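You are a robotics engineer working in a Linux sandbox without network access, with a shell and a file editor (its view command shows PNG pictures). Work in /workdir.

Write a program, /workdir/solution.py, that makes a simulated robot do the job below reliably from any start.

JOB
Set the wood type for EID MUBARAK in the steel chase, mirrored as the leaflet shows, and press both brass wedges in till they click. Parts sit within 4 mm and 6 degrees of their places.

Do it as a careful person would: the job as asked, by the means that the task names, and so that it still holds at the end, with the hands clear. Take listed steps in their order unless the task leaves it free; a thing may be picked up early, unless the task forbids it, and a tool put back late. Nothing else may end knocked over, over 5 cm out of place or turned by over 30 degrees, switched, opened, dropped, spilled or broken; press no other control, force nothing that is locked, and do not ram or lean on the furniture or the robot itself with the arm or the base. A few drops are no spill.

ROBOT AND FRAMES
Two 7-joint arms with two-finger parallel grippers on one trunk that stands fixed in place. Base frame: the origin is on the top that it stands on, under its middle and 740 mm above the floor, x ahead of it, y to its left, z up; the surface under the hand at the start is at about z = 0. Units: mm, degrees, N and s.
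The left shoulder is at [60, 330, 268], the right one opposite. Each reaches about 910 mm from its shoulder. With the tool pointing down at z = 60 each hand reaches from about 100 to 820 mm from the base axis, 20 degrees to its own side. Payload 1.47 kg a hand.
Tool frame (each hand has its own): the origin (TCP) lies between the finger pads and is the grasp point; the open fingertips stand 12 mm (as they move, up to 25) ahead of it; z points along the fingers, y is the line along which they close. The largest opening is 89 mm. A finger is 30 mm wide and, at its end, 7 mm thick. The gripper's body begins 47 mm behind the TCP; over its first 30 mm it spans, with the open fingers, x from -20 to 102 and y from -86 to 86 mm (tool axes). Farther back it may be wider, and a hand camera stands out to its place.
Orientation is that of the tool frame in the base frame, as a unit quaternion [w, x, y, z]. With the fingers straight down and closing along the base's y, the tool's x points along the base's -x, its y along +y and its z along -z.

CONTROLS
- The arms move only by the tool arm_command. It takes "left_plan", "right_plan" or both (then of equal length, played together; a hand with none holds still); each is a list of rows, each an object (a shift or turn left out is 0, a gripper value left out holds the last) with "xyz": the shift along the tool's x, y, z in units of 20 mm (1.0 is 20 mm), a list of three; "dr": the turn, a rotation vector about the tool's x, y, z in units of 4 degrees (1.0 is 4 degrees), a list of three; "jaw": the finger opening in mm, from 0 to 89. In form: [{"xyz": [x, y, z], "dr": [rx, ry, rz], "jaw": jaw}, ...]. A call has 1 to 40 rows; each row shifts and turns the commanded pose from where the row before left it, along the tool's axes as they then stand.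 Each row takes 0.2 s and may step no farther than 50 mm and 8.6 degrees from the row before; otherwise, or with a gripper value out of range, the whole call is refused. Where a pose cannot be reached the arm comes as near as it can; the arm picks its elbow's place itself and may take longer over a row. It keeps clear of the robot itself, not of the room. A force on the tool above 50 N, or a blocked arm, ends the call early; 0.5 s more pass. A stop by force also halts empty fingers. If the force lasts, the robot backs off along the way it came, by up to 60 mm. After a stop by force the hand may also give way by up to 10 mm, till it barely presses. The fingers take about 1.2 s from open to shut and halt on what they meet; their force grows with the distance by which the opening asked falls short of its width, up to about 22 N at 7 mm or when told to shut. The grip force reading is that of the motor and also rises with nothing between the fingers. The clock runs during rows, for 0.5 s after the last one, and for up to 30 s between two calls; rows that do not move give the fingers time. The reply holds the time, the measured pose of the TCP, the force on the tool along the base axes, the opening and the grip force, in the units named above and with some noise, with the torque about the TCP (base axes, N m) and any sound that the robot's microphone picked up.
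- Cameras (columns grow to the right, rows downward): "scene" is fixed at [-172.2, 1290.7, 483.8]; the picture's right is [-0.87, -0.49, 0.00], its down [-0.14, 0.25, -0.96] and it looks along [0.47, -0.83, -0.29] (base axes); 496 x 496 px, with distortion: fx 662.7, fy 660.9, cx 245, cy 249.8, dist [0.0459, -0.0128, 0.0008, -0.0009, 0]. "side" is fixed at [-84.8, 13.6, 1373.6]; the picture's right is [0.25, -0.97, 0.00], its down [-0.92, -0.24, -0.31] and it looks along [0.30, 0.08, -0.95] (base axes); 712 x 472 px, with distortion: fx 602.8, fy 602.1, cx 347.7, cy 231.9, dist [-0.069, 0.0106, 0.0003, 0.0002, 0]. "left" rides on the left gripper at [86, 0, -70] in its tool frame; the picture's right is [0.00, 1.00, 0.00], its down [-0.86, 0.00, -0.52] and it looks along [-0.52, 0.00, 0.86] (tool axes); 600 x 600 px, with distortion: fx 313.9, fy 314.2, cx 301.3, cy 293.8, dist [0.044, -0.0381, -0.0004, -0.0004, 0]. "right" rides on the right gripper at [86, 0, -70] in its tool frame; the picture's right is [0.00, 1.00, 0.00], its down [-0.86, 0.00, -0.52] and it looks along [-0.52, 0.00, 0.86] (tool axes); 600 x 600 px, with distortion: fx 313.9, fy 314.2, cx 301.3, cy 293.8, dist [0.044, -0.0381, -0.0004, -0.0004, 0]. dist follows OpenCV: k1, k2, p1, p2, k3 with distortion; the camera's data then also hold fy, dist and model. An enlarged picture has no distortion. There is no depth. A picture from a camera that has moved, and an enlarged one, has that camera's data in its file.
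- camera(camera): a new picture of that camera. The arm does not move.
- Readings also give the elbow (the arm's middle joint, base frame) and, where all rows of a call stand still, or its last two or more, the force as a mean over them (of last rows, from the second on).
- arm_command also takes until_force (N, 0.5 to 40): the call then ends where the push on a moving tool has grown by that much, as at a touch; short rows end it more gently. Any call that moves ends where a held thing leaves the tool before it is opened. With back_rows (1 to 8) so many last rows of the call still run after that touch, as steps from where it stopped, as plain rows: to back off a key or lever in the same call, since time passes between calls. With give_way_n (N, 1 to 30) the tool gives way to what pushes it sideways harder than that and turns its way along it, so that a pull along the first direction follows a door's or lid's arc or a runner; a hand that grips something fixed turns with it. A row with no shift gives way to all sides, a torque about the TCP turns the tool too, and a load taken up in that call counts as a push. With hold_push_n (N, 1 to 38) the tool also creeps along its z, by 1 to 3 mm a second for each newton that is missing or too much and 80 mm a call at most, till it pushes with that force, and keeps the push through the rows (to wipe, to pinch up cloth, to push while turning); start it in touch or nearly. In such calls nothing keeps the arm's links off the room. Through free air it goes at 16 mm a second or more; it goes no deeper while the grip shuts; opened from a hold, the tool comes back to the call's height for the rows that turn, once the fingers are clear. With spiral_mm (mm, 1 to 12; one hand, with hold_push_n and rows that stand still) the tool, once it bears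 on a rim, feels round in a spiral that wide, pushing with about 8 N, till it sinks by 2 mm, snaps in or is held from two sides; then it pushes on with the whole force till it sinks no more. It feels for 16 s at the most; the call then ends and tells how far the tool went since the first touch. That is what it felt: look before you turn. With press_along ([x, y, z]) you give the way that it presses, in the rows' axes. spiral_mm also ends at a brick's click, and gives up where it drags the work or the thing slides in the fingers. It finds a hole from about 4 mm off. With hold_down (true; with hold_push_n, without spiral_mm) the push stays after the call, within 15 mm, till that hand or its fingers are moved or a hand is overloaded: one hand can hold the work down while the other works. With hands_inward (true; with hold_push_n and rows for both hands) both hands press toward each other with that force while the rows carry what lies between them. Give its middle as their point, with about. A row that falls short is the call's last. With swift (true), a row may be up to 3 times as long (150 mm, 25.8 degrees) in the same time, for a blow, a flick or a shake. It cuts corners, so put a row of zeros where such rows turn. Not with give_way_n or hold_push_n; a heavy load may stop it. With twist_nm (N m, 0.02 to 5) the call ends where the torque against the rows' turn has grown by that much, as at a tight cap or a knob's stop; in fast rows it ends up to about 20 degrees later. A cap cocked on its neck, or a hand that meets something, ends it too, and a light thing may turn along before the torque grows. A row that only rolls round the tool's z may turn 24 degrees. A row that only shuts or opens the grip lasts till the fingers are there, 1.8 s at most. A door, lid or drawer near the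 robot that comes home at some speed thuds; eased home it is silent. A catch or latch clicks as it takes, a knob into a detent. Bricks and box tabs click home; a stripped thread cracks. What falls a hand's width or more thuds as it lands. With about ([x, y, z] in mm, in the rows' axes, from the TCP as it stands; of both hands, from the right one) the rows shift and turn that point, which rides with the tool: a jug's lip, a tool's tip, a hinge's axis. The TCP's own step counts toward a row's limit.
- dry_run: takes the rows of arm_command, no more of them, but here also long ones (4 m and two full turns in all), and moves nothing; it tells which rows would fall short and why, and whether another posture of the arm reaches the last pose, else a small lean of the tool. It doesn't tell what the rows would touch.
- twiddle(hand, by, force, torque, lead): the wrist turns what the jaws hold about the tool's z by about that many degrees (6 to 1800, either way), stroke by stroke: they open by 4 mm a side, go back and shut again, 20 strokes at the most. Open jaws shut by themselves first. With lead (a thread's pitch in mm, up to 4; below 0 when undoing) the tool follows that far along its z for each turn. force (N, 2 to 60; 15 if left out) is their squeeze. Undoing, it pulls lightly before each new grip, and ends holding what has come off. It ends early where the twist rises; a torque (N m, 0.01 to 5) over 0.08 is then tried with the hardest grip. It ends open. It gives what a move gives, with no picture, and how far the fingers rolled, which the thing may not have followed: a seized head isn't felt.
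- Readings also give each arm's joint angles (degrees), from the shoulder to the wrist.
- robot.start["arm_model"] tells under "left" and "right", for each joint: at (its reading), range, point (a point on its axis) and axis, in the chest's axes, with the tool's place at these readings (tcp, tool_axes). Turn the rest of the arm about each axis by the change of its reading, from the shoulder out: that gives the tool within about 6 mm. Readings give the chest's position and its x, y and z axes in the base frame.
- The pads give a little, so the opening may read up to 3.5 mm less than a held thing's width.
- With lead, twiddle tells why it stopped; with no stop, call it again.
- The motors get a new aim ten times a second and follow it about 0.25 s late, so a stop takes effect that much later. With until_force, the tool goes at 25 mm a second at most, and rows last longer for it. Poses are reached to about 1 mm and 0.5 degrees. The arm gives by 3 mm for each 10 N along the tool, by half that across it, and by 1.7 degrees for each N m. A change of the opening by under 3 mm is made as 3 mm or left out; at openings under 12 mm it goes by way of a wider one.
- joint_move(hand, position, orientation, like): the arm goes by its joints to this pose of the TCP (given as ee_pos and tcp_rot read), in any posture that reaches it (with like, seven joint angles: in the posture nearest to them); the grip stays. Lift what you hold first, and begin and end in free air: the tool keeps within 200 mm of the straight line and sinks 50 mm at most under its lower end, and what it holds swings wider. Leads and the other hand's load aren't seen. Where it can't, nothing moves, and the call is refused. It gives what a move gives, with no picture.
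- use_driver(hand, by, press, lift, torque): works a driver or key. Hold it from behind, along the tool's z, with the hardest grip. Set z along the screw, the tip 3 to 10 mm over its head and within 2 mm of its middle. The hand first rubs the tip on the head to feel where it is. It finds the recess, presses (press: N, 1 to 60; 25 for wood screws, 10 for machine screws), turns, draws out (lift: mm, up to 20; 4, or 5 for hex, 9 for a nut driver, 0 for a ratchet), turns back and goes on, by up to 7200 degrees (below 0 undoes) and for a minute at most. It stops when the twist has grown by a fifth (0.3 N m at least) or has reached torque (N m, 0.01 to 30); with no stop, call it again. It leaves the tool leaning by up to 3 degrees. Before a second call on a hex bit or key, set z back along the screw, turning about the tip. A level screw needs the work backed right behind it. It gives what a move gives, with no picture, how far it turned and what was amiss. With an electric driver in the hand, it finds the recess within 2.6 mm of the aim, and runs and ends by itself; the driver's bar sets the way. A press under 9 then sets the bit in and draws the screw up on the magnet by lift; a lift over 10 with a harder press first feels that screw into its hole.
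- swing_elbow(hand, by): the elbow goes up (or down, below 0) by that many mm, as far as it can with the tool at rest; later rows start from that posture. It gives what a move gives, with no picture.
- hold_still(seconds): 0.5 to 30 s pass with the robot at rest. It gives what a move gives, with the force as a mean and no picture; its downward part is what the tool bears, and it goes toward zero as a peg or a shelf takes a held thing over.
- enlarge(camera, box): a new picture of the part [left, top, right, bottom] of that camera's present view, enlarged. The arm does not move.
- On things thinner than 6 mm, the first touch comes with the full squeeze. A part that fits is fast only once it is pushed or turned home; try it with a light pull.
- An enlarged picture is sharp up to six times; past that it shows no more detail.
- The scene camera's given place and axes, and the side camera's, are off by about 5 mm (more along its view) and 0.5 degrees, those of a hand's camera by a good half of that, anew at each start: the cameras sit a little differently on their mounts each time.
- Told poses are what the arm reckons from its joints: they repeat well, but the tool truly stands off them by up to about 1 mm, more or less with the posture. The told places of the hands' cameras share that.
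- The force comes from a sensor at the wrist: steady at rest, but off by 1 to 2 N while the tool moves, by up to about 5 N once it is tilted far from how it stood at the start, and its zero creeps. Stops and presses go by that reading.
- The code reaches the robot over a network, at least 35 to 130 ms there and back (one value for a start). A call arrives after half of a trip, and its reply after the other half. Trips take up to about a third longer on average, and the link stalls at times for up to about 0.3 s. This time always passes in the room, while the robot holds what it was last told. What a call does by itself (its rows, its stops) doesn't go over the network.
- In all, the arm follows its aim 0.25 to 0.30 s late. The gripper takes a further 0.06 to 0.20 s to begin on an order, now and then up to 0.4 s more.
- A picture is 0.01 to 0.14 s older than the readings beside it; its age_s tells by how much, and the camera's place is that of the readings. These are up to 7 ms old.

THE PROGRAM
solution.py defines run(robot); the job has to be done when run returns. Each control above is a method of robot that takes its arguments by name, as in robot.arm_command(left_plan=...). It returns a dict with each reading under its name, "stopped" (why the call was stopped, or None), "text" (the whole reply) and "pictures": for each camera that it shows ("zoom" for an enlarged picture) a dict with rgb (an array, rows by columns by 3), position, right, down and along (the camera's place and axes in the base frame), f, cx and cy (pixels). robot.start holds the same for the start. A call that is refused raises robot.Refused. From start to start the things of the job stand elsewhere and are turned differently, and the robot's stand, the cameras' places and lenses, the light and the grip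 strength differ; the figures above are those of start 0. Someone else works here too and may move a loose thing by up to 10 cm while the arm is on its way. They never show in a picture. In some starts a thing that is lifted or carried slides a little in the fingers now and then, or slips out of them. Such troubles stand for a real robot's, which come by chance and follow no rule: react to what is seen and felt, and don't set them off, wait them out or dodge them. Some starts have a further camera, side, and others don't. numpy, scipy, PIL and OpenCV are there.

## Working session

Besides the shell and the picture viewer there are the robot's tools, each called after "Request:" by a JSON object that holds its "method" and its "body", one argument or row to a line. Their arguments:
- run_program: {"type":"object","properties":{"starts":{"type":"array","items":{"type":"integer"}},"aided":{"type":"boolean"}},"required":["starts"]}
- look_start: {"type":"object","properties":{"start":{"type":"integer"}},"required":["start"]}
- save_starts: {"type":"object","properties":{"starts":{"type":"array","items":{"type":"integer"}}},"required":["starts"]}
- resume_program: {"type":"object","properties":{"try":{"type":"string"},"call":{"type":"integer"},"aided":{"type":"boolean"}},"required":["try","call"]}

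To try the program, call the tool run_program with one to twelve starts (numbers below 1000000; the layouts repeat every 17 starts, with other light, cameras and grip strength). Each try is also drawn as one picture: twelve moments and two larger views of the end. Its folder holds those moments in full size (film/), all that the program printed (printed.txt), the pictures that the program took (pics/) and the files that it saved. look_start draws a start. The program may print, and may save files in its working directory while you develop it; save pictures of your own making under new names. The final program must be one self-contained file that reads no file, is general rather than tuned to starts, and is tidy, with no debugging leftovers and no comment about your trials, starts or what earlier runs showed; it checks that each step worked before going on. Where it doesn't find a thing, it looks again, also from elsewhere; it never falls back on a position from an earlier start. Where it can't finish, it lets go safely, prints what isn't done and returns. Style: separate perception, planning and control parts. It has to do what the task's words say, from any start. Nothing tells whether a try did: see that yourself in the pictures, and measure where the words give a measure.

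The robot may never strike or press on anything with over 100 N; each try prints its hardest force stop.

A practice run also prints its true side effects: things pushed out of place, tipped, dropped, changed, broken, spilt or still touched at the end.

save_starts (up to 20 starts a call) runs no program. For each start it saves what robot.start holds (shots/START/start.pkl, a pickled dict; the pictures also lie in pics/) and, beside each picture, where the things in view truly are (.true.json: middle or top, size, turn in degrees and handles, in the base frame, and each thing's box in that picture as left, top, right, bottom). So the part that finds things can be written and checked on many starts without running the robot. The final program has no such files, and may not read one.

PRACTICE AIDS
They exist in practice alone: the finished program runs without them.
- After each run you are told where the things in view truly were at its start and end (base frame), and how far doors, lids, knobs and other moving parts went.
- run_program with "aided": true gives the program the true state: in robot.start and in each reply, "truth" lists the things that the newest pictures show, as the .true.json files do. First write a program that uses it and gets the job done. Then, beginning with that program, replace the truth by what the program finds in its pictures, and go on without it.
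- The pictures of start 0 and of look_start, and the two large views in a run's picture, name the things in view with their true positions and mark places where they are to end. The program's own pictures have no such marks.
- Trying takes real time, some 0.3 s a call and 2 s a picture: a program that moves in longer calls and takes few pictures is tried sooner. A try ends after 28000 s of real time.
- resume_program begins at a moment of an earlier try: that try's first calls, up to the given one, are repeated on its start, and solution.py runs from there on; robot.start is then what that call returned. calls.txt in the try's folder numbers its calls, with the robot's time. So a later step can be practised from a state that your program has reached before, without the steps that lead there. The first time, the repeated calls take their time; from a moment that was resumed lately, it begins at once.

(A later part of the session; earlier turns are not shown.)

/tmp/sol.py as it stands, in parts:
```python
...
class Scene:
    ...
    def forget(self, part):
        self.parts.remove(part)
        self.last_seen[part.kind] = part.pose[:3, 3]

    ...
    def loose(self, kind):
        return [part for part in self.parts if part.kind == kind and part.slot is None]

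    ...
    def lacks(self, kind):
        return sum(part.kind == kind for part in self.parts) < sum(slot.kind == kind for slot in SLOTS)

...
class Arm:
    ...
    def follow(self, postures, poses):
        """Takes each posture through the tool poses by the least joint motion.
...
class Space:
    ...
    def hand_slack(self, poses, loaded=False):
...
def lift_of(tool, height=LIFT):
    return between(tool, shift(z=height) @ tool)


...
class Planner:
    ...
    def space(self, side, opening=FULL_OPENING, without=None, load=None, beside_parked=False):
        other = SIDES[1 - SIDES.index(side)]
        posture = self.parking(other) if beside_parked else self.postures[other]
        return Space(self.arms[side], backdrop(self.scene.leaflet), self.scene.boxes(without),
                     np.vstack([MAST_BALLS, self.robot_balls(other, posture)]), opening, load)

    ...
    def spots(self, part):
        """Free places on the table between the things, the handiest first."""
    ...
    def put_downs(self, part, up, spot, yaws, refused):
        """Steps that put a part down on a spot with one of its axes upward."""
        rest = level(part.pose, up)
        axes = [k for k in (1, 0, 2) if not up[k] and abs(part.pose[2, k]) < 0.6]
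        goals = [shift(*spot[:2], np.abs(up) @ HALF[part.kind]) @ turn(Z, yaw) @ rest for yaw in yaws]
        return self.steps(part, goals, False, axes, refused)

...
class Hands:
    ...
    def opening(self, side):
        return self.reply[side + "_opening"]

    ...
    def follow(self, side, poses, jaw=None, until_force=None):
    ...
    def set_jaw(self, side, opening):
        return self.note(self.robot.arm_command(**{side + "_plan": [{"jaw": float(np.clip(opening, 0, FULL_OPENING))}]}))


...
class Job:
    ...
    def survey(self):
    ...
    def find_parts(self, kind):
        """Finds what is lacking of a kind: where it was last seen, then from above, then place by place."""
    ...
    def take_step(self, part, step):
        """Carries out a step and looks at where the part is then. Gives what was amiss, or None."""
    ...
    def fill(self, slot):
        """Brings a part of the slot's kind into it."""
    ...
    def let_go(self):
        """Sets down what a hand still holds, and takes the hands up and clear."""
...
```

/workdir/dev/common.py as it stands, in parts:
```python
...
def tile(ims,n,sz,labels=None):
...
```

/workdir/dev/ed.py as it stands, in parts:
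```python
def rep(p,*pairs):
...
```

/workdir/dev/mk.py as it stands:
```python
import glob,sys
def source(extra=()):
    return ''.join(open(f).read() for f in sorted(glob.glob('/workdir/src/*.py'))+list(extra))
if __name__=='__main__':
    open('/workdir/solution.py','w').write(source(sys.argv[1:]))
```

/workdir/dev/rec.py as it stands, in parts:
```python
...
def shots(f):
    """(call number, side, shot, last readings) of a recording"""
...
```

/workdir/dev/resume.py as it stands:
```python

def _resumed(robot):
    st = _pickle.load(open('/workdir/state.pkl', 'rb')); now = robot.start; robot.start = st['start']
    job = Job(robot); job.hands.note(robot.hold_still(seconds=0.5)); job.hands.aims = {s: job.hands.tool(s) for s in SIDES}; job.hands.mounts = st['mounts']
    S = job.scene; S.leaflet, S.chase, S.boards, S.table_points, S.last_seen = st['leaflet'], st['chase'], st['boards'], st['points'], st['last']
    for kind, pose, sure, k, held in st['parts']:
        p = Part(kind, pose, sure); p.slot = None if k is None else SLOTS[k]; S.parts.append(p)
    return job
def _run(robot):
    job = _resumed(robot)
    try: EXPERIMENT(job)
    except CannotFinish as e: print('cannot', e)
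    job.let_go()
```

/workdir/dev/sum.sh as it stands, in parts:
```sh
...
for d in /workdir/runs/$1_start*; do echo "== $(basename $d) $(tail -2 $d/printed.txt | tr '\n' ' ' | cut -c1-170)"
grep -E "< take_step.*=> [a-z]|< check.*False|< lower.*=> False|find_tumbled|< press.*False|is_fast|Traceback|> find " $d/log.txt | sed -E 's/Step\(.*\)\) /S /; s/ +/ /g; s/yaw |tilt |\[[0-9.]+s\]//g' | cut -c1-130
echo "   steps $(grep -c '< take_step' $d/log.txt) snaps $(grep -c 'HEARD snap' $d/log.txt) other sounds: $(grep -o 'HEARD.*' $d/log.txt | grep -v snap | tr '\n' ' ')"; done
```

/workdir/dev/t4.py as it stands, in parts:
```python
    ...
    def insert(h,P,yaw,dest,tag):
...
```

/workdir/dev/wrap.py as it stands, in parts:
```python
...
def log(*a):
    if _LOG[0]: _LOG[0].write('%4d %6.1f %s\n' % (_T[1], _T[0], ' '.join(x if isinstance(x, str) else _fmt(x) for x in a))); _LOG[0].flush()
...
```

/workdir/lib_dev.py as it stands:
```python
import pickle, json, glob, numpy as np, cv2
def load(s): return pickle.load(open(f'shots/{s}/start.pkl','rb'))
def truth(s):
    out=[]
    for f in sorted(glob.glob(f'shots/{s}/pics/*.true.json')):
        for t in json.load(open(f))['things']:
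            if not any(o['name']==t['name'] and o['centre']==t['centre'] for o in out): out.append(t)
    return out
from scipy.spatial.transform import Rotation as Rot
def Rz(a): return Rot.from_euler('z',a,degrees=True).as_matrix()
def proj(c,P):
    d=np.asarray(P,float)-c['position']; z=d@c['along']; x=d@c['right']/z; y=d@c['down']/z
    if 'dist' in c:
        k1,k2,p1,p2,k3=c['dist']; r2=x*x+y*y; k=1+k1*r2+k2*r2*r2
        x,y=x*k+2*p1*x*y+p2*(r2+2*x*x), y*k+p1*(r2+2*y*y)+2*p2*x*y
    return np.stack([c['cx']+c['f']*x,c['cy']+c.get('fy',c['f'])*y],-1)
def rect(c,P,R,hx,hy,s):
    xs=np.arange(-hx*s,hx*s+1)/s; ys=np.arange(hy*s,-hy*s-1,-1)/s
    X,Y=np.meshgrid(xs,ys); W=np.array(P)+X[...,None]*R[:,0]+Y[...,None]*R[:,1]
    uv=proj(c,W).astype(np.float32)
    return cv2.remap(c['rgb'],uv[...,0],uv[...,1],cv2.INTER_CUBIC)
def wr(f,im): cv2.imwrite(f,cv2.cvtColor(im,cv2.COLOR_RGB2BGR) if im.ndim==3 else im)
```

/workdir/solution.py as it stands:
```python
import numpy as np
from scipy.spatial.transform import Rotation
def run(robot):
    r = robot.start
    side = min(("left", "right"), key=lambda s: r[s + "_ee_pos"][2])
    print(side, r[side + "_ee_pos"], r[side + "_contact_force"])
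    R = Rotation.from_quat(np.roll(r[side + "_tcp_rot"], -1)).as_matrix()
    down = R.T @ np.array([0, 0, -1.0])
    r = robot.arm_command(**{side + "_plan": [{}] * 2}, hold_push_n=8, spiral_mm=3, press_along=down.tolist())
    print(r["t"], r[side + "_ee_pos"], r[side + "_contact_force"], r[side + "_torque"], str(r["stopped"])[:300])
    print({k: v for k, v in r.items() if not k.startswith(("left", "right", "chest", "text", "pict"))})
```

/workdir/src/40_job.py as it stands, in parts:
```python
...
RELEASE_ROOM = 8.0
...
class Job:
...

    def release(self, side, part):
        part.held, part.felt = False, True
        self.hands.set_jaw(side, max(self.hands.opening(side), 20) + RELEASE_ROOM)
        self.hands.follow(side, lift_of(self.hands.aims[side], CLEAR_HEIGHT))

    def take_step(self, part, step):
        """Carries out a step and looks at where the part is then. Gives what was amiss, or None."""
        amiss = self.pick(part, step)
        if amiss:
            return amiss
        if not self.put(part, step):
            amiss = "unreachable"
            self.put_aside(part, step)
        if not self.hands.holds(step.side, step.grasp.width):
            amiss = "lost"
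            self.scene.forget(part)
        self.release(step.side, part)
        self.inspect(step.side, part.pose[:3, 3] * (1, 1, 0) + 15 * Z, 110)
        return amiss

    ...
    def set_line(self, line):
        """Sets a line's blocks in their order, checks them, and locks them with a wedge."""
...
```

```bash
cd /workdir && (OMP_NUM_THREADS=1 timeout 570 python3 dev/mock.py 0 2 4 slip=0.4 seed=1 > /tmp/m1.txt 2>&1 & OMP_NUM_THREADS=1 timeout 570 python3 dev/mock.py 1 3 5 slip=0.4 seed=1 > /tmp/m2.txt 2>&1; wait); cat /tmp/m1.txt /tmp/m2.txt | cut -c1-600
```

```text
== layout 0
Done: the type is set and both wedges are pressed home.
sim 575 s, real 180 s, 481 calls
14/14 set, 2 snapped, 99 pics; slid star; slid wedge; dropped wedge [-0. -1. -0.]
== layout 2
Done: the type is set and both wedges are pressed home.
sim 721 s, real 206 s, 620 calls
14/14 set, 2 snapped, 141 pics; dropped crescent [-0. -0. -1.]; slid crescent; dropped star [0. 0. 1.]; slid wedge; CLASH row right -8.4; CLASH row right -8.4; slid wedge; slid U; dropped A [1. 0. 0.]; CLASH row right -0.1; dropped R [-0. -0. -1.]; slid K; CLASH row right -0.2
== layout 1
Done: the type is set and both wedges are pressed home.
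sim 594 s, real 137 s, 504 calls
14/14 set, 2 snapped, 106 pics; dropped crescent [0. 0. 1.]; CLASH row left -0.2; slid D; slid wedge; CLASH row right -0.3; dropped wedge [0. 0. 1.]; slid wedge; slid A; CLASH row left -0.1; dropped wedge [0. 0. 1.]; dropped wedge [0. 0. 1.]; slid wedge
== layout 3
Done: the type is set and both wedges are pressed home.
sim 938 s, real 255 s, 832 calls
14/14 set, 2 snapped, 190 pics; dropped crescent [-0. -1. -0.]; slid crescent; slid wedge; dropped M [-0. -1. -0.]; dropped U [-0. -0. -1.]; spiral; spiral; spiral; spiral; spiral; spiral; spiral; spiral; slid A; CLASH row left -0.3; dropped wedge [0. 0. 1.]
== layout 5
Done: the type is set and both wedges are pressed home.
sim 555 s, real 116 s, 445 calls
14/14 set, 2 snapped, 87 pics; slid E; dropped wedge [-0. -0. -1.]; slid wedge; slid wedge; dropped U [1. 0. 0.]; slid A; slid R; CLASH row right -8.7; CLASH joint right -8.7; slid wedge
```

```bash
cd /workdir && grep -n -B12 -A4 "CLASH row right -8" /tmp/mock/log5.txt | sed -E 's/ +/ /g; s/yaw |tilt //g' | cut -c1-220 | head -40; echo; grep -n -B8 -A3 -m1 "CLASH row right -8" /tmp/mock/log2.txt | sed -E 's/ +/ /g; s/yaw |tilt //g' | cut -c1-220; echo; grep -n -B14 -A3 -m1 "MOCK spiral" /tmp/mock/log3.txt | sed -E 's/ +/ /g; s/yaw |tilt //g' | cut -c1-220
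```

```text
988- 385 476.8 . arm right n=6 [167.6, 227.9, 88.8] o=33.5 F [0, 0, 0] q [71, 21, 8, 119, 2, 25, -16] 
989- 385 476.8 < carry right K(167.7 225.2 60.7 -88.2 0.1) (167.6 227.9 88.8 91.8 164.9) (167.6 227.9 44.8 91.8 164.9) => True [0.0s] 
990- 386 477.4 . hold_still {'seconds': 0.6}
991- 387 477.4 . camera {'camera': 'right'}
992- 387 477.4 < follow_held pic K(167.8 225.8 61.6 -88.5 0.3) (167.6 227.9 88.8 91.8 164.9) => True [0.0s] 
993- 387 477.4 < follow_chase pic => True [0.0s] (198.8 142.8 0.8 -88.3 0.1)
994- 388 480.9 . arm right n=13 [168.0, 227.0, 45.3] o=33.5 F [0, 0, 0] q [72, 27, 7, 120, 1, 20, -16] 
995- 388 480.9 < work_in Step(5.9 right (1, 15, 0) final=True g=[-2.8 0. 28.1] open 47 goal (167.8 221.7 16.7 -88.2 0.1)) 44.29 1.00 => None [0.0s] 
996- 389 482.5 . arm right n=5 [168.1, 222.5, 45.3] o=33.5 F [0, 0, 0] q [71, 26, 7, 121, 1, 19, -16] 
997- 389 482.5 < lower K(168.4 220.2 18.1 -88.3 0.1) Step(5.9 right (1, 15, 0) final=True g=[-2.8 0. 28.1] open 47 goal (167.8 221.7 16.7 -88.2 0.1)) (168.0 227.0 44.3 92.1 165.3) => True [0.1s] 
998- 389 482.5 < put K(168.4 220.2 18.1 -88.3 0.1) Step(5.9 right (1, 15, 0) final=True g=[-2.8 0. 28.1] open 47 goal (167.8 221.7 16.7 -88.2 0.1)) => True [0.5s] 
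999- 390 483.4 . arm right n=1 jaw=41.5 [168.1, 222.5, 45.3] o=41.5 F [0, 0, 0] q [71, 26, 7, 121, 1, 19, -16] 
1000: 390 483.4 !!!! MOCK CLASH row right -8.7
1001- 391 484.6 . arm right n=3 [168.1, 222.5, 109.3] o=41.5 F [0, 0, 0] q [71, 18, 8, 120, 2, 28, -16] 
1002- 392 485.2 . hold_still {'seconds': 0.6}
1003- 393 485.2 . enlarge {'camera': 'right', 'box': [127, 139, 471, 483]}
1004- 393 485.2 < follow_chase pic => True [0.0s] (198.9 142.5 0.6 -88.3 0.1)

701- 283 311.5 !!!! MOCK slid wedge
702- 284 312.5 . arm right n=2 [270.2, 123.9, 79.8] o=33.5 F [0, 0, 0] q [28, 48, 44, 87, -16, 84, 36] 
703- 284 312.5 < pick wedge(255.9 112.6 56.4 -18.1 90.2) Step(19.3 right (1, 60, 0) final=False g=[23.5 0. 18.2] open 47 goal (256.0 112.0 10.5 179.1 0.0)) => None [0.4s] 
704- 286 315.7 . arm right n=13 [232.5, 112.4, 72.7] o=33.5 F [0, 0, 0] q [66, 28, 28, 126, -80, 76, 150] 
705- 286 315.7 < carry right wedge(256.0 112.0 54.5 179.1 0.0) (232.5 112.4 72.7 -0.9 120.0) (232.5 112.4 28.7 -0.9 120.0) => True [0.1s] 
706- 287 316.3 . hold_still {'seconds': 0.6}
707- 288 316.3 . camera {'camera': 'right'}
708- 288 316.3 < follow_held pic wedge(259.1 112.1 55.9 179.1 9.2) (232.5 112.4 72.7 -0.9 120.0) => True [0.0s] 
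709: 288 316.3 !!!! MOCK CLASH row right -8.4
710- 289 320.2 . arm right n=15 [227.0, 112.3, 22.8] o=33.5 F [0, 0, 0] q [73, 41, 24, 120, -86, 86, 159] STOP force 
711- 289 320.2 < lower wedge(256.0 112.0 10.4 179.1 0.0) Step(19.3 right (1, 60, 0) final=False g=[23.5 0. 18.2] open 47 goal (256.0 112.0 10.5 179.1 0.0)) (227.0 112.3 22.9 -1.0 110.8) => True [0.1s] 
712- 289 320.2 < put wedge(256.0 112.0 10.4 179.1 0.0) Step(19.3 right (1, 60, 0) final=False g=[23.5 0. 18.2] open 47 goal (256.0 112.0 10.5 179.1 0.0)) => True [0.4s] 

1597- 622 692.7 . arm right n=1 jaw=47.0 [119.7, 105.2, 96.9] o=47.0 F [0, 0, 0] q [50, 23, 48, 120, -45, 71, -33] 
1598- 623 696.1 . arm right n=3 [152.1, 90.8, 34.7] o=47.0 F [0, 0, 0] q [49, 28, 43, 124, -53, 63, -28] 
1599- 623 696.1 mock grip U off -0.24 angle 0.20
1600- 624 697.3 . arm right n=1 jaw=24.0 [152.1, 90.8, 34.7] o=33.5 F [0, 0, 0] q [49, 28, 43, 124, -53, 63, -28] 
1601- 625 698.3 . arm right n=2 [152.1, 90.8, 83.5] o=33.5 F [0, 0, 0] q [46, 21, 46, 124, -47, 66, -34] 
1602- 625 698.3 < pick U(175.8 80.4 62.8 145.9 90.0) Step(21.3 right (1, 300, 1) final=True g=[-20.8 0. 25.8] open 47 goal (302.8 -59.1 15.4 -88.0 0.3)) => None [0.5s] 
1603- 627 705.5 . arm right n=33 [302.1, -34.9, 85.3] o=33.5 F [0, 0, 0] q [-71, -56, 125, 99, 7, 95, 134] 
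1604- 627 705.5 < carry right U(302.7 -55.6 59.4 -88.0 0.3) (302.1 -34.9 85.3 -87.5 120.1) (302.1 -34.9 41.3 -87.5 120.1) => True [0.1s] 
1605- 628 706.1 . hold_still {'seconds': 0.6}
1606- 629 706.1 . camera {'camera': 'right'}
1607- 629 706.1 < follow_held pic U(302.7 -55.5 59.2 -88.2 1.4) (302.1 -34.9 85.3 -87.5 120.1) => True [0.0s] 
1608- 629 706.1 < follow_chase pic => True [0.0s] (330.0 1.1 0.2 -88.3 0.0)
1609- 630 708.9 . arm right n=13 [301.5, -34.6, 51.7] o=33.5 F [0, 0, 0] q [-73, -61, 128, 97, 9, 94, 134] STOP force 
1610- 631 709.7 . arm right n=14 [301.5, -34.6, 51.7] o=33.5 F [0, 0, 0] q [-73, -61, 128, 97, 9, 94, 134] STOP force 
1611: 631 709.7 !!!! MOCK spiral
1612- 632 710.7 . arm right n=2 [301.5, -34.6, 51.7] o=33.5 F [0, 0, 0] q [-73, -61, 128, 97, 9, 94, 134] 
1613- 633 711.5 . arm right n=14 [301.5, -34.6, 51.7] o=33.5 F [0, 0, 0] q [-73, -61, 128, 97, 9, 94, 134] STOP force 
1614- 633 711.5 !!!! MOCK spiral
```

```bash
cd /workdir && grep -h -A6 "< carry" runs/0{13,15,20}_start*/log.txt | grep "follow_held" | sed -E 's/.*pic ([a-zA-Z?]+)\(.*tilt ([0-9.]+)\) \(.*tilt ([0-9.]+)\) => (.*) \[.*/\1 \2 \3 \4/' | awk '{t=$2; if (t>45) t=(t>90?t-90:90-t); if (t>4 || $4=="False") print $0}' | tr '\n' ';'; echo; grep -h "follow_held" runs/0{13,15,20}_start*/log.txt | wc -l
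```

```text
wedge 0.2 120.2 False;E 6.9 179.6 True;E 5.4 173.4 True;wedge 0.1 120.1 False;wedge 0.1 120.1 False;B 0.5 149.6 False;B 0.5 150.0 False;A 0.5 150.2 False;E 0.3 179.7 False;B 0.2 150.0 False;wedge 0.1 119.9 False;E 4.2 150.3 True;D 5.2 179.8 True;D 4.3 179.5 True;B 4.7 164.9 True;A 4.2 165.0 True;B 5.1 179.6 True;R 5.5 159.6 True;E 4.2 150.1 True;
518
```

```bash
cd /workdir && python3 - <<'E'
import sys; sys.path.insert(0,'dev')
from ed import rep
rep('40_job.py',('    def release(self, side, part):','    def take_step'),'''    def release(self, side, part):
        hands = self.hands
        part.held, part.felt = False, True
        hands.set_jaw(side, max(hands.opening(side), 20) + RELEASE_ROOM)
        way_up = lift_of(hands.aims[side], CLEAR_HEIGHT)
        is_free = self.planner.space(side, hands.opening(side)).hand_slack(way_up[-1:])[0] > 0
        hands.follow(side, way_up if is_free else lift_of(hands.aims[side]))

''')
E
python3 dev/snap.py 020_start24 175 && cat > /tmp/exp.py <<'E'

def EXPERIMENT(job):
    for line in LINES[:1]:
        job.set_line(line)
E
python3 dev/mk.py dev/wrap.py dev/resume.py /tmp/exp.py; grep -n "^17[0-8]" runs/020_start24/calls.txt | head; python3 dev/lg.py 020_start24 170 14 low | cut -c1-170
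```

```text
175 [('wedge', None, False), ('star', None, False), ('U', None, False), ('A', None, False), ('R', None, False), ('D', None, False), ('M', None, False), ('K', None, False), ('A', None, False), ('crescent', 0, False), ('B', None, False), ('wedge', None, False), ('E', 1, False)]
170:170 212.4 s dry_run
171:171 216.3 s arm_command
172:172 217.7 s arm_command
173:173 219.1 s arm_command
174:174 220.3 s hold_still
175:175 220.4 s enlarge
176:176 222.1 s arm_command
177:177 223.3 s hold_still
178:178 223.4 s enlarge
171 216.3 . arm left n=23 [393.2, -60.5, 86.7] o=24 F [0, 0.4, 0] STOP stopped in row 17 (left hand): the held thing left the tool; the commanded pose is now the measured
171 216.3 < carry left I(383.5 -67.6 60.3 -144.6 0.3) (374.8 -3.6 87.6 89.7 180) (374.8 -3.6 43.6 89.7 180) => False
171 216.3 < put I(383.5 -67.6 60.3 -144.6 0.3) S => False
171 216.3 > put_aside I(383.5 -67.6 60.3 -144.6 0.3) S
171 216.3 < put_aside I(383.5 -67.6 60.3 -144.6 0.3) S => None
171 216.3 < forget I(383.5 -67.6 60.3 -144.6 0.3) => None
172 217.7 . arm left n=1 jaw=32 [392.9, -60.4, 86.9] o=32.1 F [-0.1, 0.5, 0]
173 219.1 . arm left n=3 [393.6, -60.5, 150.4] o=32.1 F [-0.1, 0.3, -0.1]
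174 220.3 . hold_still {'seconds': 0.6}
175 220.3 . enlarge {'camera': 'left', 'box': [143, 104, 451, 412]}
175 220.3 < follow_chase => True (344.9 -9.9 -0.1 -90.2 0.1)
175 220.3 < follow_part crescent(372.4 -64.8 17 -90.2 0.5) => True
175 220.3 < follow_part E(373.3 -36.5 17.5 -90 0.1) => True
175 220.3 < identify False [320, -100, 26] => None
```

Request:
{"method": "resume_program", "body": {
  "try": "020_start24",
  "call": 175
}}

```text
start 24: the program ran to its end; ended at 1209 s after 605 calls; force stops 0; side effects: type i on the floor; picture: runs/022_start24/film.png
truly, at the start (base frame, mm): steel type chase middle [345.0, -10.0, 8.0], turned -90.0 degrees; crescent type block middle [156.0, -81.0, 12.0], turned -58.0 degrees; letter e type block middle [452.0, 207.0, 20.0], turned 1.0 degrees; letter i type block middle [434.0, -180.0, 20.0], turned 92.0 degrees; letter d type block middle [214.0, 339.0, 12.0], turned -162.0 degrees; star type block middle [234.0, 23.0, 12.0], turned -3.0 degrees; letter m type block middle [228.0, 109.0, 12.0], turned -124.0 degrees; letter u type block middle [239.0, 216.0, 18.0], turned 28.0 degrees; letter b type block middle [148.0, -239.0, 12.0], turned 83.0 degrees; letter a type block middle [473.0, 49.0, 12.0], turned 83.0 degrees; letter r type block middle [467.0, 106.0, 12.0], turned -114.0 degrees; letter a type block middle [419.0, -345.0, 12.0], turned 80.0 degrees; letter k type block middle [483.0, 280.0, 20.0], turned 68.0 degrees; brass wedge middle [164.0, 242.0, 8.0], turned 150.0 degrees; brass wedge middle [230.0, -75.0, 8.0], turned 93.0 degrees; type board middle [377.0, 239.0, 4.0], turned -90.0 degrees
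truly, at the end (base frame, mm): steel type chase middle [345.0, -10.0, 8.0], turned -90.0 degrees; crescent type block middle [373.0, -65.0, 17.0], turned -90.0 degrees; letter e type block middle [373.0, -38.0, 17.0], turned -90.0 degrees; letter i type block middle [549.0, 555.0, -728.0], turned 96.0 degrees; letter d type block middle [214.0, 339.0, 12.0], turned -162.0 degrees; star type block middle [234.0, 23.0, 12.0], turned -3.0 degrees; letter m type block middle [228.0, 109.0, 12.0], turned -124.0 degrees; letter u type block middle [239.0, 216.0, 18.0], turned 28.0 degrees; letter b type block middle [148.0, -239.0, 12.0], turned 83.0 degrees; letter a type block middle [473.0, 49.0, 12.0], turned 83.0 degrees; letter r type block middle [467.0, 106.0, 12.0], turned -114.0 degrees; letter a type block middle [419.0, -345.0, 12.0], turned 80.0 degrees; letter k type block middle [483.0, 280.0, 20.0], turned 68.0 degrees; brass wedge middle [164.0, 242.0, 8.0], turned 150.0 degrees; brass wedge middle [230.0, -75.0, 8.0], turned 93.0 degrees; type board middle [377.0, 239.0, 4.0], turned -90.0 degrees
cannot the I could not be set
sim 1209 s, real 1449 s, 605 calls
```

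```bash
cd /workdir && grep -vE "identify|misfit|follow_chase|follow_part|hold_still|enlarge|camera" runs/022_start24/log.txt | sed -E 's/ +/ /g; s/yaw |tilt |\[[0-9.]+s\]//g' | cut -c1-230 | head -90
```

```text
 1 218.6 > fill slot:I
 1 218.6 > find_parts I
 1 218.6 > look_round I [383.5, -67.6, 60.3] 6
 2 220.2 . arm left n=2 [381.6, -26.3, 134.4] o=33.9 F [-0.3, -0.3, 0.0] q [51, 3, -6, 133, 19, 35, 120] 
 4 221.4 < find_tumbled pic I [383.5, -67.6, 60.3] 108 => None  
 5 227.7 . joi left n=0 [425.0, -65.6, 134.2] o=33.9 F [-0.9, 0.1, 0.6] q [20, 29, 28, 96, -3, 68, 48] 
 5 227.7 < travel left [19.2, 29.5, 29.2, 96.2, -3.5, 68.0, 48.0] (424.5 -65.8 134.1 -0.0 165.2) => True  
 7 228.9 < forget wedge?(230.0 -77.1 7.3 -72.9 90.0) => None  
 7 228.9 < find_tumbled pic I [383.5, -67.6, 60.3] 108 => None  
 7 228.9 < find_bare [pic pic] I [383.5, -67.6, 60.3] => None  
 8 236.3 . joi left n=0 [385.8, -108.7, 134.1] o=33.9 F [0.2, 1.3, 0.0] q [42, 31, 18, 91, -18, 74, -24] 
 8 236.3 < travel left [42.3, 30.6, 18.1, 90.9, -17.4, 73.6, -24.0] (385.3 -108.6 134.1 -90.0 165.2) => True  
 10 237.5 < find_tumbled pic I [383.5, -67.6, 60.3] 108 => None  
 10 237.5 < find_bare [pic pic pic] I [383.5, -67.6, 60.3] => None  
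 11 244.9 . joi left n=0 [342.8, -69.1, 134.1] o=33.9 F [0.4, 0.6, -0.7] q [37, 7, 22, 128, -24, 40, -104] 
 11 244.9 < travel left [39.8, 6.7, 19.2, 128.3, -23.4, 39.9, -104.0] (342.5 -69.4 134.1 180.0 165.2) => True  
 13 246.1 < find_tumbled pic I [383.5, -67.6, 60.3] 108 => None  
 13 246.1 < find_bare [pic pic pic pic] I [383.5, -67.6, 60.3] => None  
 13 246.1 < look_round I [383.5, -67.6, 60.3] 6 => False  
 13 246.1 > find fn [383.5, -67.6, 60.3]
 13 246.1 > search arr(160, 230) fn 260
 14 252.5 . joi left n=0 [423.4, -89.2, 173.5] o=33.9 F [-1.0, 0.2, 0.6] q [37, 27, 10, 89, 6, 74, -136] 
 14 252.5 < travel left [38.0, 27.1, 8.9, 89.0, 6.4, 74.1, -136.0] (422.9 -89.8 173.0 180.0 165.8) => True  
 19 257.7 . joi left n=0 [361.8, -24.3, 173.1] o=33.9 F [-0.7, -0.4, -0.2] q [27, -3, 19, 133, 17, 41, -56] 
 19 257.7 < travel left [22.2, -3.5, 24.0, 133.3, 17.3, 40.8, -56.0] (361.8 -25.1 173.0 -90.0 165.8) => True  
 24 258.9 < search arr(160, 230) fn 260 => False  
 24 258.9 > search arr(160, 230) fn 330
 25 263.1 . joi left n=0 [318.0, -133.0, 242.8] o=33.9 F [-0.8, -0.3, 0.4] q [37, 9, 20, 105, 12, 64, -84] 
 25 263.1 < travel left [38.4, 9.1, 18.2, 105.5, 12.4, 63.6, -84.0] (317.8 -132.8 243.0 -135.0 165.8) => True  
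 30 268.8 . joi left n=0 [362.8, 325.8, 243.3] o=33.9 F [-0.6, -0.5, -0.2] q [-9, -33, 0, 145, 15, 71, -104] 
 30 268.8 < travel left [-7.8, -32.9, -1.6, 144.8, 13.9, 70.9, -104.0] (361.8 326.9 243.0 -90.0 165.8) => True  
 35 275.2 . joi left n=0 [362.7, -288.4, 242.8] o=33.9 F [-0.6, -0.2, -0.3] q [56, 35, 8, 70, 2, 62, -28] 
 35 275.2 < travel left [56.6, 34.8, 8.1, 70.4, 2.1, 62.4, -28.0] (361.8 -289.1 243.0 -90.0 165.8) => True  
 40 280.8 . joi left n=0 [274.2, 62.9, 242.9] o=33.9 F [-0.5, -0.2, -0.2] q [49, -34, -3, 148, 10, 56, -48] 
 40 280.8 < travel left [49.7, -34.4, -3.6, 148.5, 9.3, 55.8, -48.0] (273.8 62.9 243.0 -90.0 165.8) => True  
 45 285.7 . joi left n=0 [450.4, 415.3, 243.0] o=33.9 F [-0.5, -0.3, -0.1] q [1, -11, -19, 126, 10, 69, -112] 
 45 285.7 < travel left [0.2, -11.2, -18.5, 125.9, 10.6, 69.5, -112.0] (449.8 414.9 243.0 -90.0 165.8) => True  
 50 289.9 . joi left n=0 [419.8, 485.6, 256.4] o=32.1 F [-2.9, 6.2, 0.5] q [-13, -14, -15, 126, 9, 71, -111] STOP stopped (left hand): the held thing left the tool; the commanded pose is now the measured one HEARD thud
 50 289.9 < travel left [-80.0, -25.0, 0.0, 125.0, 0.0, 80.0, -111.9] => False  
 51 292.6 . joi right n=0 [489.8, -307.9, 242.6] o=88.8 F [0.3, 0.0, -0.5] q [-25, -16, 22, 133, 21, 54, -60] HEARD thud
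 51 292.6 < travel right [-27.6, -16.5, 24.3, 132.8, 21.4, 54.7, -60.0] (490.2 -307.2 243.0 45.0 165.8) => True  
 56 297.5 . joi left n=0 [120.7, 674.5, 326.5] o=32.1 F [-0.1, 0.4, 0.2] q [-82, -25, 2, 125, 1, 80, -113] 
 56 297.5 < travel left [-80.0, -25.0, 0.0, 125.0, 0.0, 80.0, -112.0] => True  
 57 300.3 . joi right n=0 [227.3, -309.7, 243.4] o=88.8 F [0.6, 0.7, -0.6] q [34, -65, -27, 155, -11, 93, -112] 
 57 300.3 < travel right [34.1, -65.0, -27.3, 155.1, -11.4, 92.8, -112.0] (227.2 -309.8 243.0 135.0 165.8) => True  
 61 301.5 < search arr(160, 230) fn 330 => False  
 61 301.5 > search arr(160, 230) fn 250
 62 304.9 . joi right n=0 [314.8, -133.1, 162.7] o=88.8 F [0.7, 0.8, -0.4] q [28, -21, 1, 149, 17, 57, -116] 
 62 304.9 < travel right [27.0, -21.3, 2.2, 149.2, 17.2, 57.2, -116.0] (315.2 -133.8 163.0 135.0 165.8) => True  
 67 310.1 . joi right n=0 [315.7, 217.8, 163.0] o=88.8 F [0.4, 0.5, -0.3] q [51, 27, 12, 95, 10, 56, -79] 
 67 310.1 < travel right [52.9, 26.6, 9.4, 94.4, 11.4, 55.9, -80.0] (315.2 218.2 163.0 135.0 165.8) => True  
 72 314.4 . joi right n=0 [445.8, -417.0, 163.2] o=88.8 F [0.6, 0.6, -0.1] q [5, -6, -24, 135, 13, 56, -116] 
 72 314.4 < travel right [5.7, -6.6, -24.3, 134.8, 12.9, 56.4, -116.0] (446.2 -414.9 163.0 90.0 165.8) => True  
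 75 317.8 . joi right n=0 [507.3, -254.3, 253.1] o=88.8 F [0.5, 0.6, -0.5] q [16, -4, -10, 117, 7, 67, -96] 
 76 319.8 . joi right n=0 [446.5, 288.8, 163.8] o=88.8 F [0.7, 0.9, 0.5] q [53, 49, 5, 59, 5, 60, -36] 
 76 319.8 < travel right [53.1, 48.9, 4.9, 59.5, 4.8, 60.0, -36.0] (446.2 289.1 163.0 90.0 165.8) => True  
 81 325.5 . joi right n=0 [217.5, 61.2, 302.7] o=88.8 F [0.5, 0.4, 0.0] q [34, -21, 29, 125, 13, 66, 39] 
 82 326.9 . joi right n=0 [121.2, 1.6, 162.5] o=88.8 F [0.1, 0.2, -0.2] q [27, -41, 59, 150, 25, 54, 65] 
 82 326.9 < travel right [26.6, -41.0, 59.0, 149.7, 25.3, 54.1, 64.0] (121.1 1.8 163.0 -0.0 165.8) => True  
 87 331.8 . joi right n=0 [246.8, -353.8, 162.6] o=88.8 F [0.5, 0.9, -0.8] q [-60, -64, 48, 160, 33, 88, 137] 
 87 331.8 < travel right [-60.6, -64.7, 48.3, 159.3, 33.4, 89.3, 136.0] (246.9 -353.8 163.0 180.0 165.8) => True  
 92 336.3 . joi right n=0 [356.7, -213.7, 256.8] o=88.8 F [0.2, 0.4, -0.8] q [-28, -34, 40, 134, 20, 81, 100] 
 93 340.1 . joi right n=0 [270.8, 376.4, 163.6] o=88.8 F [0.4, 0.3, 0.0] q [61, 51, 20, 59, -14, 58, -12] 
 93 340.1 < travel right [61.4, 50.9, 20.0, 58.8, -13.1, 58.8, -12.0] (270.2 377.1 163.0 90.0 165.8) => True  
 98 346.4 . joi right n=0 [490.0, -130.5, 163.5] o=88.8 F [0.5, 0.1, -0.3] q [33, -2, -10, 135, 9, 34, -28] 
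 98 346.4 < travel right [37.0, -2.4, -13.6, 135.4, 8.3, 34.0, -28.0] (490.2 -131.2 163.0 45.0 165.8) => True  
 103 352.3 . joi right n=0 [158.6, 174.1, 162.8] o=88.8 F [0.1, 0.3, -0.5] q [59, 15, 16, 110, 11, 60, -111] 
 103 352.3 < travel right [61.7, 15.3, 12.9, 109.2, 11.8, 60.3, -112.0] (158.9 174.2 163.0 180.0 165.8) => True  
 108 355.9 . joi right n=0 [430.9, -40.3, 236.8] o=88.8 F [0.9, 0.2, -0.4] q [36, 0, -3, 116, 12, 64, -92] 
 109 357.4 . joi right n=0 [578.6, -395.6, 163.2] o=88.8 F [0.6, 0.1, -0.1] q [11, 10, -23, 119, 22, 46, -71] 
 109 357.4 < travel right [16.9, 10.3, -29.0, 119.4, 23.6, 46.0, -72.0] (578.2 -395.2 163.0 45.0 165.8) => True  
 113 362.2 . joi right n=0 [121.1, -675.2, 325.9] o=88.8 F [0.4, 0.5, -0.5] q [-77, -25, -2, 125, -1, 80, -70] 
 113 362.2 < travel right [-80.0, -25.0, 0.0, 125.0, 0.0, 80.0, -71.0] => True  
 114 366.0 . joi left n=0 [560.8, 354.5, 163.3] o=32.1 F [0.4, 0.6, -0.2] q [-11, 2, 8, 131, 1, 33, -4] 
 114 366.0 < travel left [-2.2, 2.1, -0.8, 130.6, 1.4, 33.1, -4.0] (561.1 353.8 163.0 -0.0 165.8) => True  
 119 370.4 . joi left n=0 [183.9, -112.9, 162.7] o=32.1 F [-0.5, -0.1, 0.1] q [29, -7, 44, 138, 15, 34, -28] 
 119 370.4 < travel left [33.9, -6.3, 39.0, 138.2, 14.5, 33.9, -28.0] (185.8 -113.1 163.0 -90.0 165.8) => True  
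 121 371.6 < search arr(160, 230) fn 250 => False  
 121 371.6 < find fn [383.5, -67.6, 60.3] => False  
 121 371.6 > look_round I [400.0, -80.0, 0.0] 3
 122 373.8 . joi left n=0 [372.6, -109.1, 134.1] o=32.1 F [0.5, 1.1, 0.0] q [41, 23, 21, 104, -26, 62, -60] 
 122 373.8 < travel left [41.9, 23.0, 20.5, 104.1, -25.4, 61.1, -60.0] (372.3 -110.3 134.1 -135.0 165.2) => True  
 124 375.0 < find_tumbled pic I [400.0, -80.0, 0.0] 108 => None  
 125 381.6 . joi left n=0 [430.6, -107.5, 134.5] o=32.1 F [-0.2, 0.7, 1.0] q [64, 39, -20, 78, 13, 80, -3] 
 125 381.6 < travel left [65.1, 39.5, -22.7, 77.6, 14.5, 80.7, -4.0] (430.3 -107.7 134.1 -45.0 165.2) => True  
 127 382.8 < find_tumbled pic I [400.0, -80.0, 0.0] 108 => None  
 127 382.8 < find_bare [pic pic] I [400.0, -80.0, 0.0] => None  
 128 391.1 . joi left n=0 [428.0, -49.5, 134.2] o=32.1 F [-0.9, -0.5, 0.6] q [35, 18, 6, 110, 16, 54, 76] 
 128 391.1 < travel left [34.9, 18.0, 6.2, 110.7, 16.1, 53.6, 76.0] (427.7 -49.7 134.1 45.0 165.2) => True  
 130 392.2 < find_tumbled pic I [400.0, -80.0, 0.0] 108 => None  
```

```bash
cd /workdir && sed -n 168,180p runs/022_start24/calls.txt; ls runs/022_start24/pics | head -3; python3 - <<'E'
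import sys; sys.path.insert(0,'/workdir/dev')
from common import *; from rec import *
S=shots('runs/022_start24/rec.pkl')
wr('/tmp/a.png',tile([s[2]['rgb'] for s in S[:4]],4,300,[s[0] for s in S[:4]]))
E
```

```text
168 207.4 s arm_command
169 208.6 s arm_command
170 208.8 s dry_run
171 214.0 s arm_command
172 214.8 s arm_command
173 216.2 s arm_command
174 217.4 s hold_still
175 217.5 s enlarge
176 218.6 s hold_still
177 220.2 s arm_command
178 221.4 s hold_still
179 221.5 s enlarge
180 227.7 s joint_move
206_zoom.json
206_zoom.png
210_zoom.jsonTraceback (most recent call last):
  File "<stdin>", line 3, in <module>
  File "/workdir/dev/rec.py", line 14, in shots
    last=r; out+=[(0,s,r['pictures'][s],r) for s in('left','right')]; continue
                       ~~~~~~~~~~~~~^^^
KeyError: 'left'
```

View /tmp/a.png

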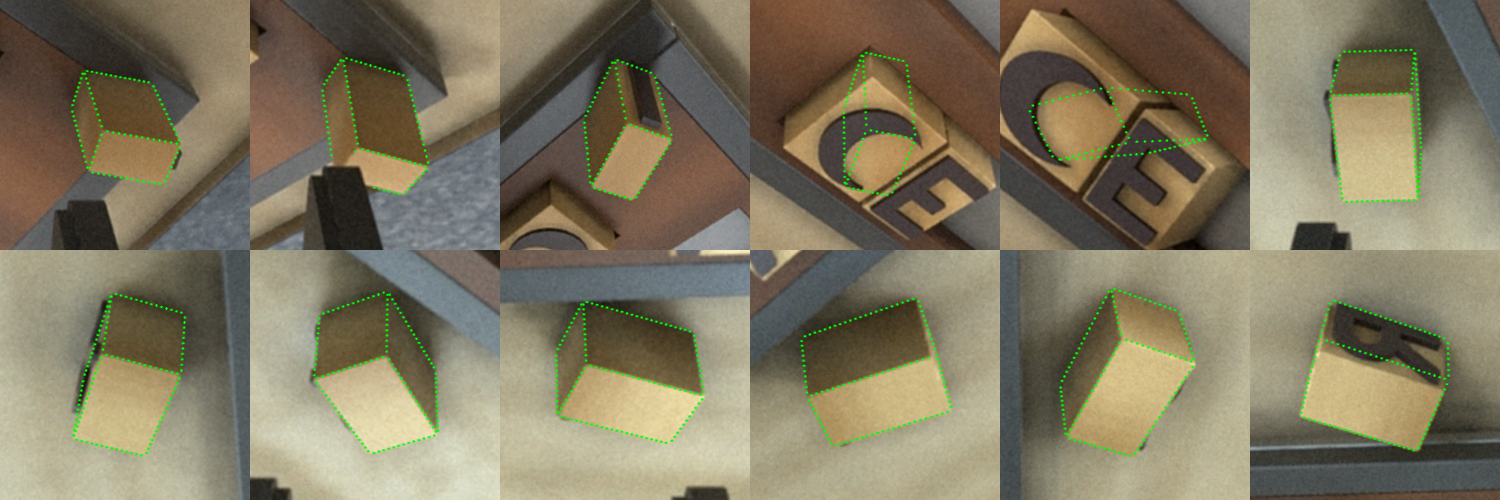

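```bash
cd /workdir && cat > /tmp/exp.py <<'E'

def _run(robot):
    job = Job(robot); job.survey()
    scene, planner = job.scene, job.planner
    def topple(kind, ups):
        if scene.lacks(kind): job.find_parts(kind)
        part = scene.loose(kind)[0]
        for up in ups:
            failed = []
            for attempt in range(5):
                if part not in scene.parts: return
                step = next((s for spot in planner.spots(part) for s in planner.put_downs(part, up, spot, (0, 40, -40, 80, -80, 120, -120, 160), failed)), None)
                if step is None: log('TOPPLE no step', kind); break
                amiss = job.take_step(part, step)
                if not amiss: break
                failed.append(step.key)
        log('TOPPLED', part)
        if part in scene.parts: scene.forget(part)
    try:
        plan = (('crescent', [X, -Z]), ('E', [X, -Z]), ('I', [X]), ('D', [-X]), ('star', [X, -Z]))
        for (kind, ups), slot in zip(plan, SLOTS):
            topple(kind, ups); job.fill(slot)
    except CannotFinish as e: print('cannot', e)
    job.let_go()
E
python3 dev/mk.py dev/wrap.py /tmp/exp.py
```

```text
(no output)
```

Request:
{"method": "run_program", "body": {
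  "starts": [24,26,3,12]
}}

```text
start 24: the program ran to its end; ended at 771 s after 543 calls; force stops 0; side effects: none; picture: runs/023_start24/film.png
truly, at the start (base frame, mm): steel type chase middle [345.0, -10.0, 8.0], turned -90.0 degrees; crescent type block middle [156.0, -81.0, 12.0], turned -58.0 degrees; letter e type block middle [452.0, 207.0, 20.0], turned 1.0 degrees; letter i type block middle [434.0, -180.0, 20.0], turned 92.0 degrees; letter d type block middle [214.0, 339.0, 12.0], turned -162.0 degrees; star type block middle [234.0, 23.0, 12.0], turned -3.0 degrees; letter m type block middle [228.0, 109.0, 12.0], turned -124.0 degrees; letter u type block middle [239.0, 216.0, 18.0], turned 28.0 degrees; letter b type block middle [148.0, -239.0, 12.0], turned 83.0 degrees; letter a type block middle [473.0, 49.0, 12.0], turned 83.0 degrees; letter r type block middle [467.0, 106.0, 12.0], turned -114.0 degrees; letter a type block middle [419.0, -345.0, 12.0], turned 80.0 degrees; letter k type block middle [483.0, 280.0, 20.0], turned 68.0 degrees; brass wedge middle [164.0, 242.0, 8.0], turned 150.0 degrees; brass wedge middle [230.0, -75.0, 8.0], turned 93.0 degrees; type board middle [377.0, 239.0, 4.0], turned -90.0 degrees
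truly, at the end (base frame, mm): steel type chase middle [345.0, -10.0, 8.0], turned -90.0 degrees; crescent type block middle [373.0, -65.0, 17.0], turned -90.0 degrees; letter e type block middle [373.0, -39.0, 17.0], turned -90.0 degrees; letter i type block middle [373.0, -21.0, 17.0], turned -90.0 degrees; letter d type block middle [373.0, -2.0, 17.0], turned -90.0 degrees; star type block middle [373.0, 28.0, 17.0], turned -90.0 degrees; letter m type block middle [228.0, 109.0, 12.0], turned -124.0 degrees; letter u type block middle [239.0, 216.0, 18.0], turned 28.0 degrees; letter b type block middle [148.0, -239.0, 12.0], turned 83.0 degrees; letter a type block middle [473.0, 49.0, 12.0], turned 83.0 degrees; letter r type block middle [467.0, 106.0, 12.0], turned -114.0 degrees; letter a type block middle [419.0, -345.0, 12.0], turned 80.0 degrees; letter k type block middle [483.0, 280.0, 20.0], turned 68.0 degrees; brass wedge middle [164.0, 242.0, 8.0], turned 150.0 degrees; brass wedge middle [230.0, -75.0, 8.0], turned 93.0 degrees; type leaflet middle [619.0, -10.0, 133.0], turned -90.0 degrees
sim 771 s, real 996 s, 530 calls

start 26: the program ran to its end; ended at 596 s after 389 calls; force stops 0; side effects: none; picture: runs/023_start26/film.png
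truly, at the start (base frame, mm): steel type chase middle [324.0, 94.0, 8.0], turned -88.0 degrees; crescent type block middle [155.0, 41.0, 12.0], turned -95.0 degrees; letter e type block middle [443.0, 130.0, 12.0], turned 133.0 degrees; letter i type block middle [205.0, 22.0, 12.0], turned 44.0 degrees; letter d type block middle [305.0, 302.0, 20.0], turned -170.0 degrees; star type block middle [382.0, 436.0, 12.0], turned 66.0 degrees; letter m type block middle [458.0, -263.0, 12.0], turned 63.0 degrees; letter u type block middle [164.0, 280.0, 12.0], turned 156.0 degrees; letter b type block middle [113.0, -172.0, 12.0], turned -91.0 degrees; letter a type block middle [272.0, -148.0, 20.0], turned -104.0 degrees; letter r type block middle [203.0, 148.0, 12.0], turned -155.0 degrees; letter a type block middle [136.0, 115.0, 12.0], turned 47.0 degrees; letter k type block middle [187.0, 444.0, 12.0], turned -167.0 degrees; brass wedge middle [489.0, 315.0, 12.0], turned 0.0 degrees; brass wedge middle [275.0, -71.0, 16.0], turned -89.0 degrees; type board middle [345.0, 318.0, 4.0], turned -90.0 degrees
truly, at the end (base frame, mm): steel type chase middle [324.0, 94.0, 8.0], turned -88.0 degrees; crescent type block middle [354.0, 40.0, 17.0], turned -88.0 degrees; letter e type block middle [353.0, 66.0, 17.0], turned -88.0 degrees; letter i type block middle [352.0, 84.0, 17.0], turned -88.0 degrees; letter d type block middle [352.0, 103.0, 17.0], turned -88.0 degrees; star type block middle [350.0, 133.0, 17.0], turned -88.0 degrees; letter m type block middle [458.0, -263.0, 12.0], turned 63.0 degrees; letter u type block middle [164.0, 280.0, 12.0], turned 156.0 degrees; letter b type block middle [113.0, -172.0, 12.0], turned -91.0 degrees;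 letter a type block middle [272.0, -148.0, 20.0], turned -104.0 degrees; letter r type block middle [203.0, 148.0, 12.0], turned -155.0 degrees; letter a type block middle [136.0, 115.0, 12.0], turned 47.0 degrees; letter k type block middle [187.0, 444.0, 12.0], turned -167.0 degrees; brass wedge middle [489.0, 315.0, 12.0], turned 0.0 degrees; brass wedge middle [275.0, -71.0, 16.0], turned -89.0 degrees; type board middle [345.0, 318.0, 4.0], turned -90.0 degrees
sim 596 s, real 748 s, 386 calls

start 3: the program ran to its end; ended at 523 s after 351 calls; force stops 0; side effects: none; picture: runs/023_start3/film.png
truly, at the start (base frame, mm): steel type chase middle [330.0, 1.0, 8.0], turned -88.0 degrees; crescent type block middle [185.0, 8.0, 12.0], turned 84.0 degrees; letter e type block middle [429.0, 318.0, 20.0], turned 48.0 degrees; letter i type block middle [468.0, -187.0, 12.0], turned 176.0 degrees; letter d type block middle [150.0, 79.0, 12.0], turned 171.0 degrees; star type block middle [207.0, 133.0, 12.0], turned 124.0 degrees; letter m type block middle [376.0, -372.0, 12.0], turned -25.0 degrees; letter u type block middle [135.0, 266.0, 12.0], turned 58.0 degrees; letter b type block middle [380.0, -293.0, 20.0], turned -42.0 degrees; letter a type block middle [281.0, -199.0, 20.0], turned -38.0 degrees; letter r type block middle [439.0, 89.0, 12.0], turned -173.0 degrees; letter a type block middle [306.0, -292.0, 20.0], turned 84.0 degrees; letter k type block middle [452.0, 262.0, 20.0], turned -167.0 degrees; brass wedge middle [212.0, -62.0, 8.0], turned 21.0 degrees; brass wedge middle [459.0, -53.0, 8.0], turned -93.0 degrees; type leaflet middle [619.0, -10.0, 133.0], turned -90.0 degrees
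truly, at the end (base frame, mm): steel type chase middle [330.0, 1.0, 8.0], turned -88.0 degrees; crescent type block middle [360.0, -54.0, 17.0], turned -88.0 degrees; letter e type block middle [359.0, -27.0, 17.0], turned -88.0 degrees; letter i type block middle [358.0, -9.0, 17.0], turned 92.0 degrees; letter d type block middle [358.0, 11.0, 17.0], turned -88.0 degrees; star type block middle [357.0, 40.0, 17.0], turned -88.0 degrees; letter m type block middle [376.0, -372.0, 12.0], turned -25.0 degrees; letter u type block middle [135.0, 266.0, 12.0], turned 58.0 degrees; letter b type block middle [380.0, -293.0, 20.0], turned -42.0 degrees; letter a type block middle [281.0, -199.0, 20.0], turned -38.0 degrees; letter r type block middle [439.0, 89.0, 12.0], turned -173.0 degrees; letter a type block middle [306.0, -292.0, 20.0], turned 84.0 degrees; letter k type block middle [452.0, 262.0, 20.0], turned -167.0 degrees; brass wedge middle [212.0, -62.0, 8.0], turned 21.0 degrees; brass wedge middle [459.0, -53.0, 8.0], turned -93.0 degrees; type board middle [343.0, 261.0, 4.0], turned -91.0 degrees
truly, parts that move: door lever turns from 0 (shut) to 40 (open) degrees: -0 at the start, -0 to -0 on the way, -0 at the end
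sim 523 s, real 670 s, 351 calls

start 12: the program ran to its end; ended at 341 s after 216 calls; force stops 0; side effects: none; picture: runs/023_start12/film.png
truly, at the start (base frame, mm): steel type chase middle [504.0, 412.0, 8.0], turned -44.0 degrees; crescent type block middle [266.0, 54.0, 12.0], turned -76.0 degrees; letter e type block middle [693.0, 633.0, 12.0], turned 89.0 degrees; letter i type block middle [625.0, 247.0, 12.0], turned -155.0 degrees; letter d type block middle [668.0, 295.0, 12.0], turned -119.0 degrees; star type block middle [608.0, 461.0, 20.0], turned 11.0 degrees; letter m type block middle [526.0, 225.0, 12.0], turned -119.0 degrees; letter u type block middle [324.0, 382.0, 12.0], turned -12.0 degrees; letter b type block middle [436.0, 95.0, 20.0], turned -15.0 degrees; letter a type block middle [234.0, 431.0, 12.0], turned -9.0 degrees; letter r type block middle [569.0, 172.0, 12.0], turned 89.0 degrees; letter a type block middle [434.0, 265.0, 12.0], turned -134.0 degrees; letter k type block middle [453.0, 628.0, 12.0], turned -141.0 degrees; brass wedge middle [640.0, 662.0, 8.0], turned 88.0 degrees; brass wedge middle [323.0, 220.0, 16.0], turned 111.0 degrees; type board middle [377.0, 138.0, 4.0], turned -139.0 degrees
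truly, at the end (base frame, mm): steel type chase middle [504.0, 412.0, 8.0], turned -44.0 degrees; crescent type block middle [563.0, 394.0, 17.0], turned -44.0 degrees; letter e type block middle [544.0, 412.0, 17.0], turned -44.0 degrees; letter i type block middle [532.0, 425.0, 17.0], turned 136.0 degrees; letter d type block middle [518.0, 438.0, 17.0], turned -44.0 degrees; star type block middle [497.0, 459.0, 17.0], turned -44.0 degrees; letter m type block middle [526.0, 225.0, 12.0], turned -119.0 degrees; letter u type block middle [324.0, 382.0, 12.0], turned -12.0 degrees; letter b type block middle [436.0, 95.0, 20.0], turned -15.0 degrees; letter a type block middle [234.0, 431.0, 12.0], turned -9.0 degrees; letter r type block middle [569.0, 172.0, 12.0], turned 89.0 degrees; letter a type block middle [434.0, 265.0, 12.0], turned -134.0 degrees; letter k type block middle [453.0, 628.0, 12.0], turned -141.0 degrees; brass wedge middle [640.0, 662.0, 8.0], turned 88.0 degrees; brass wedge middle [323.0, 220.0, 16.0], turned 111.0 degrees; type board middle [681.0, 476.0, 4.0], turned -135.0 degrees
sim 340 s, real 451 s, 216 calls
```

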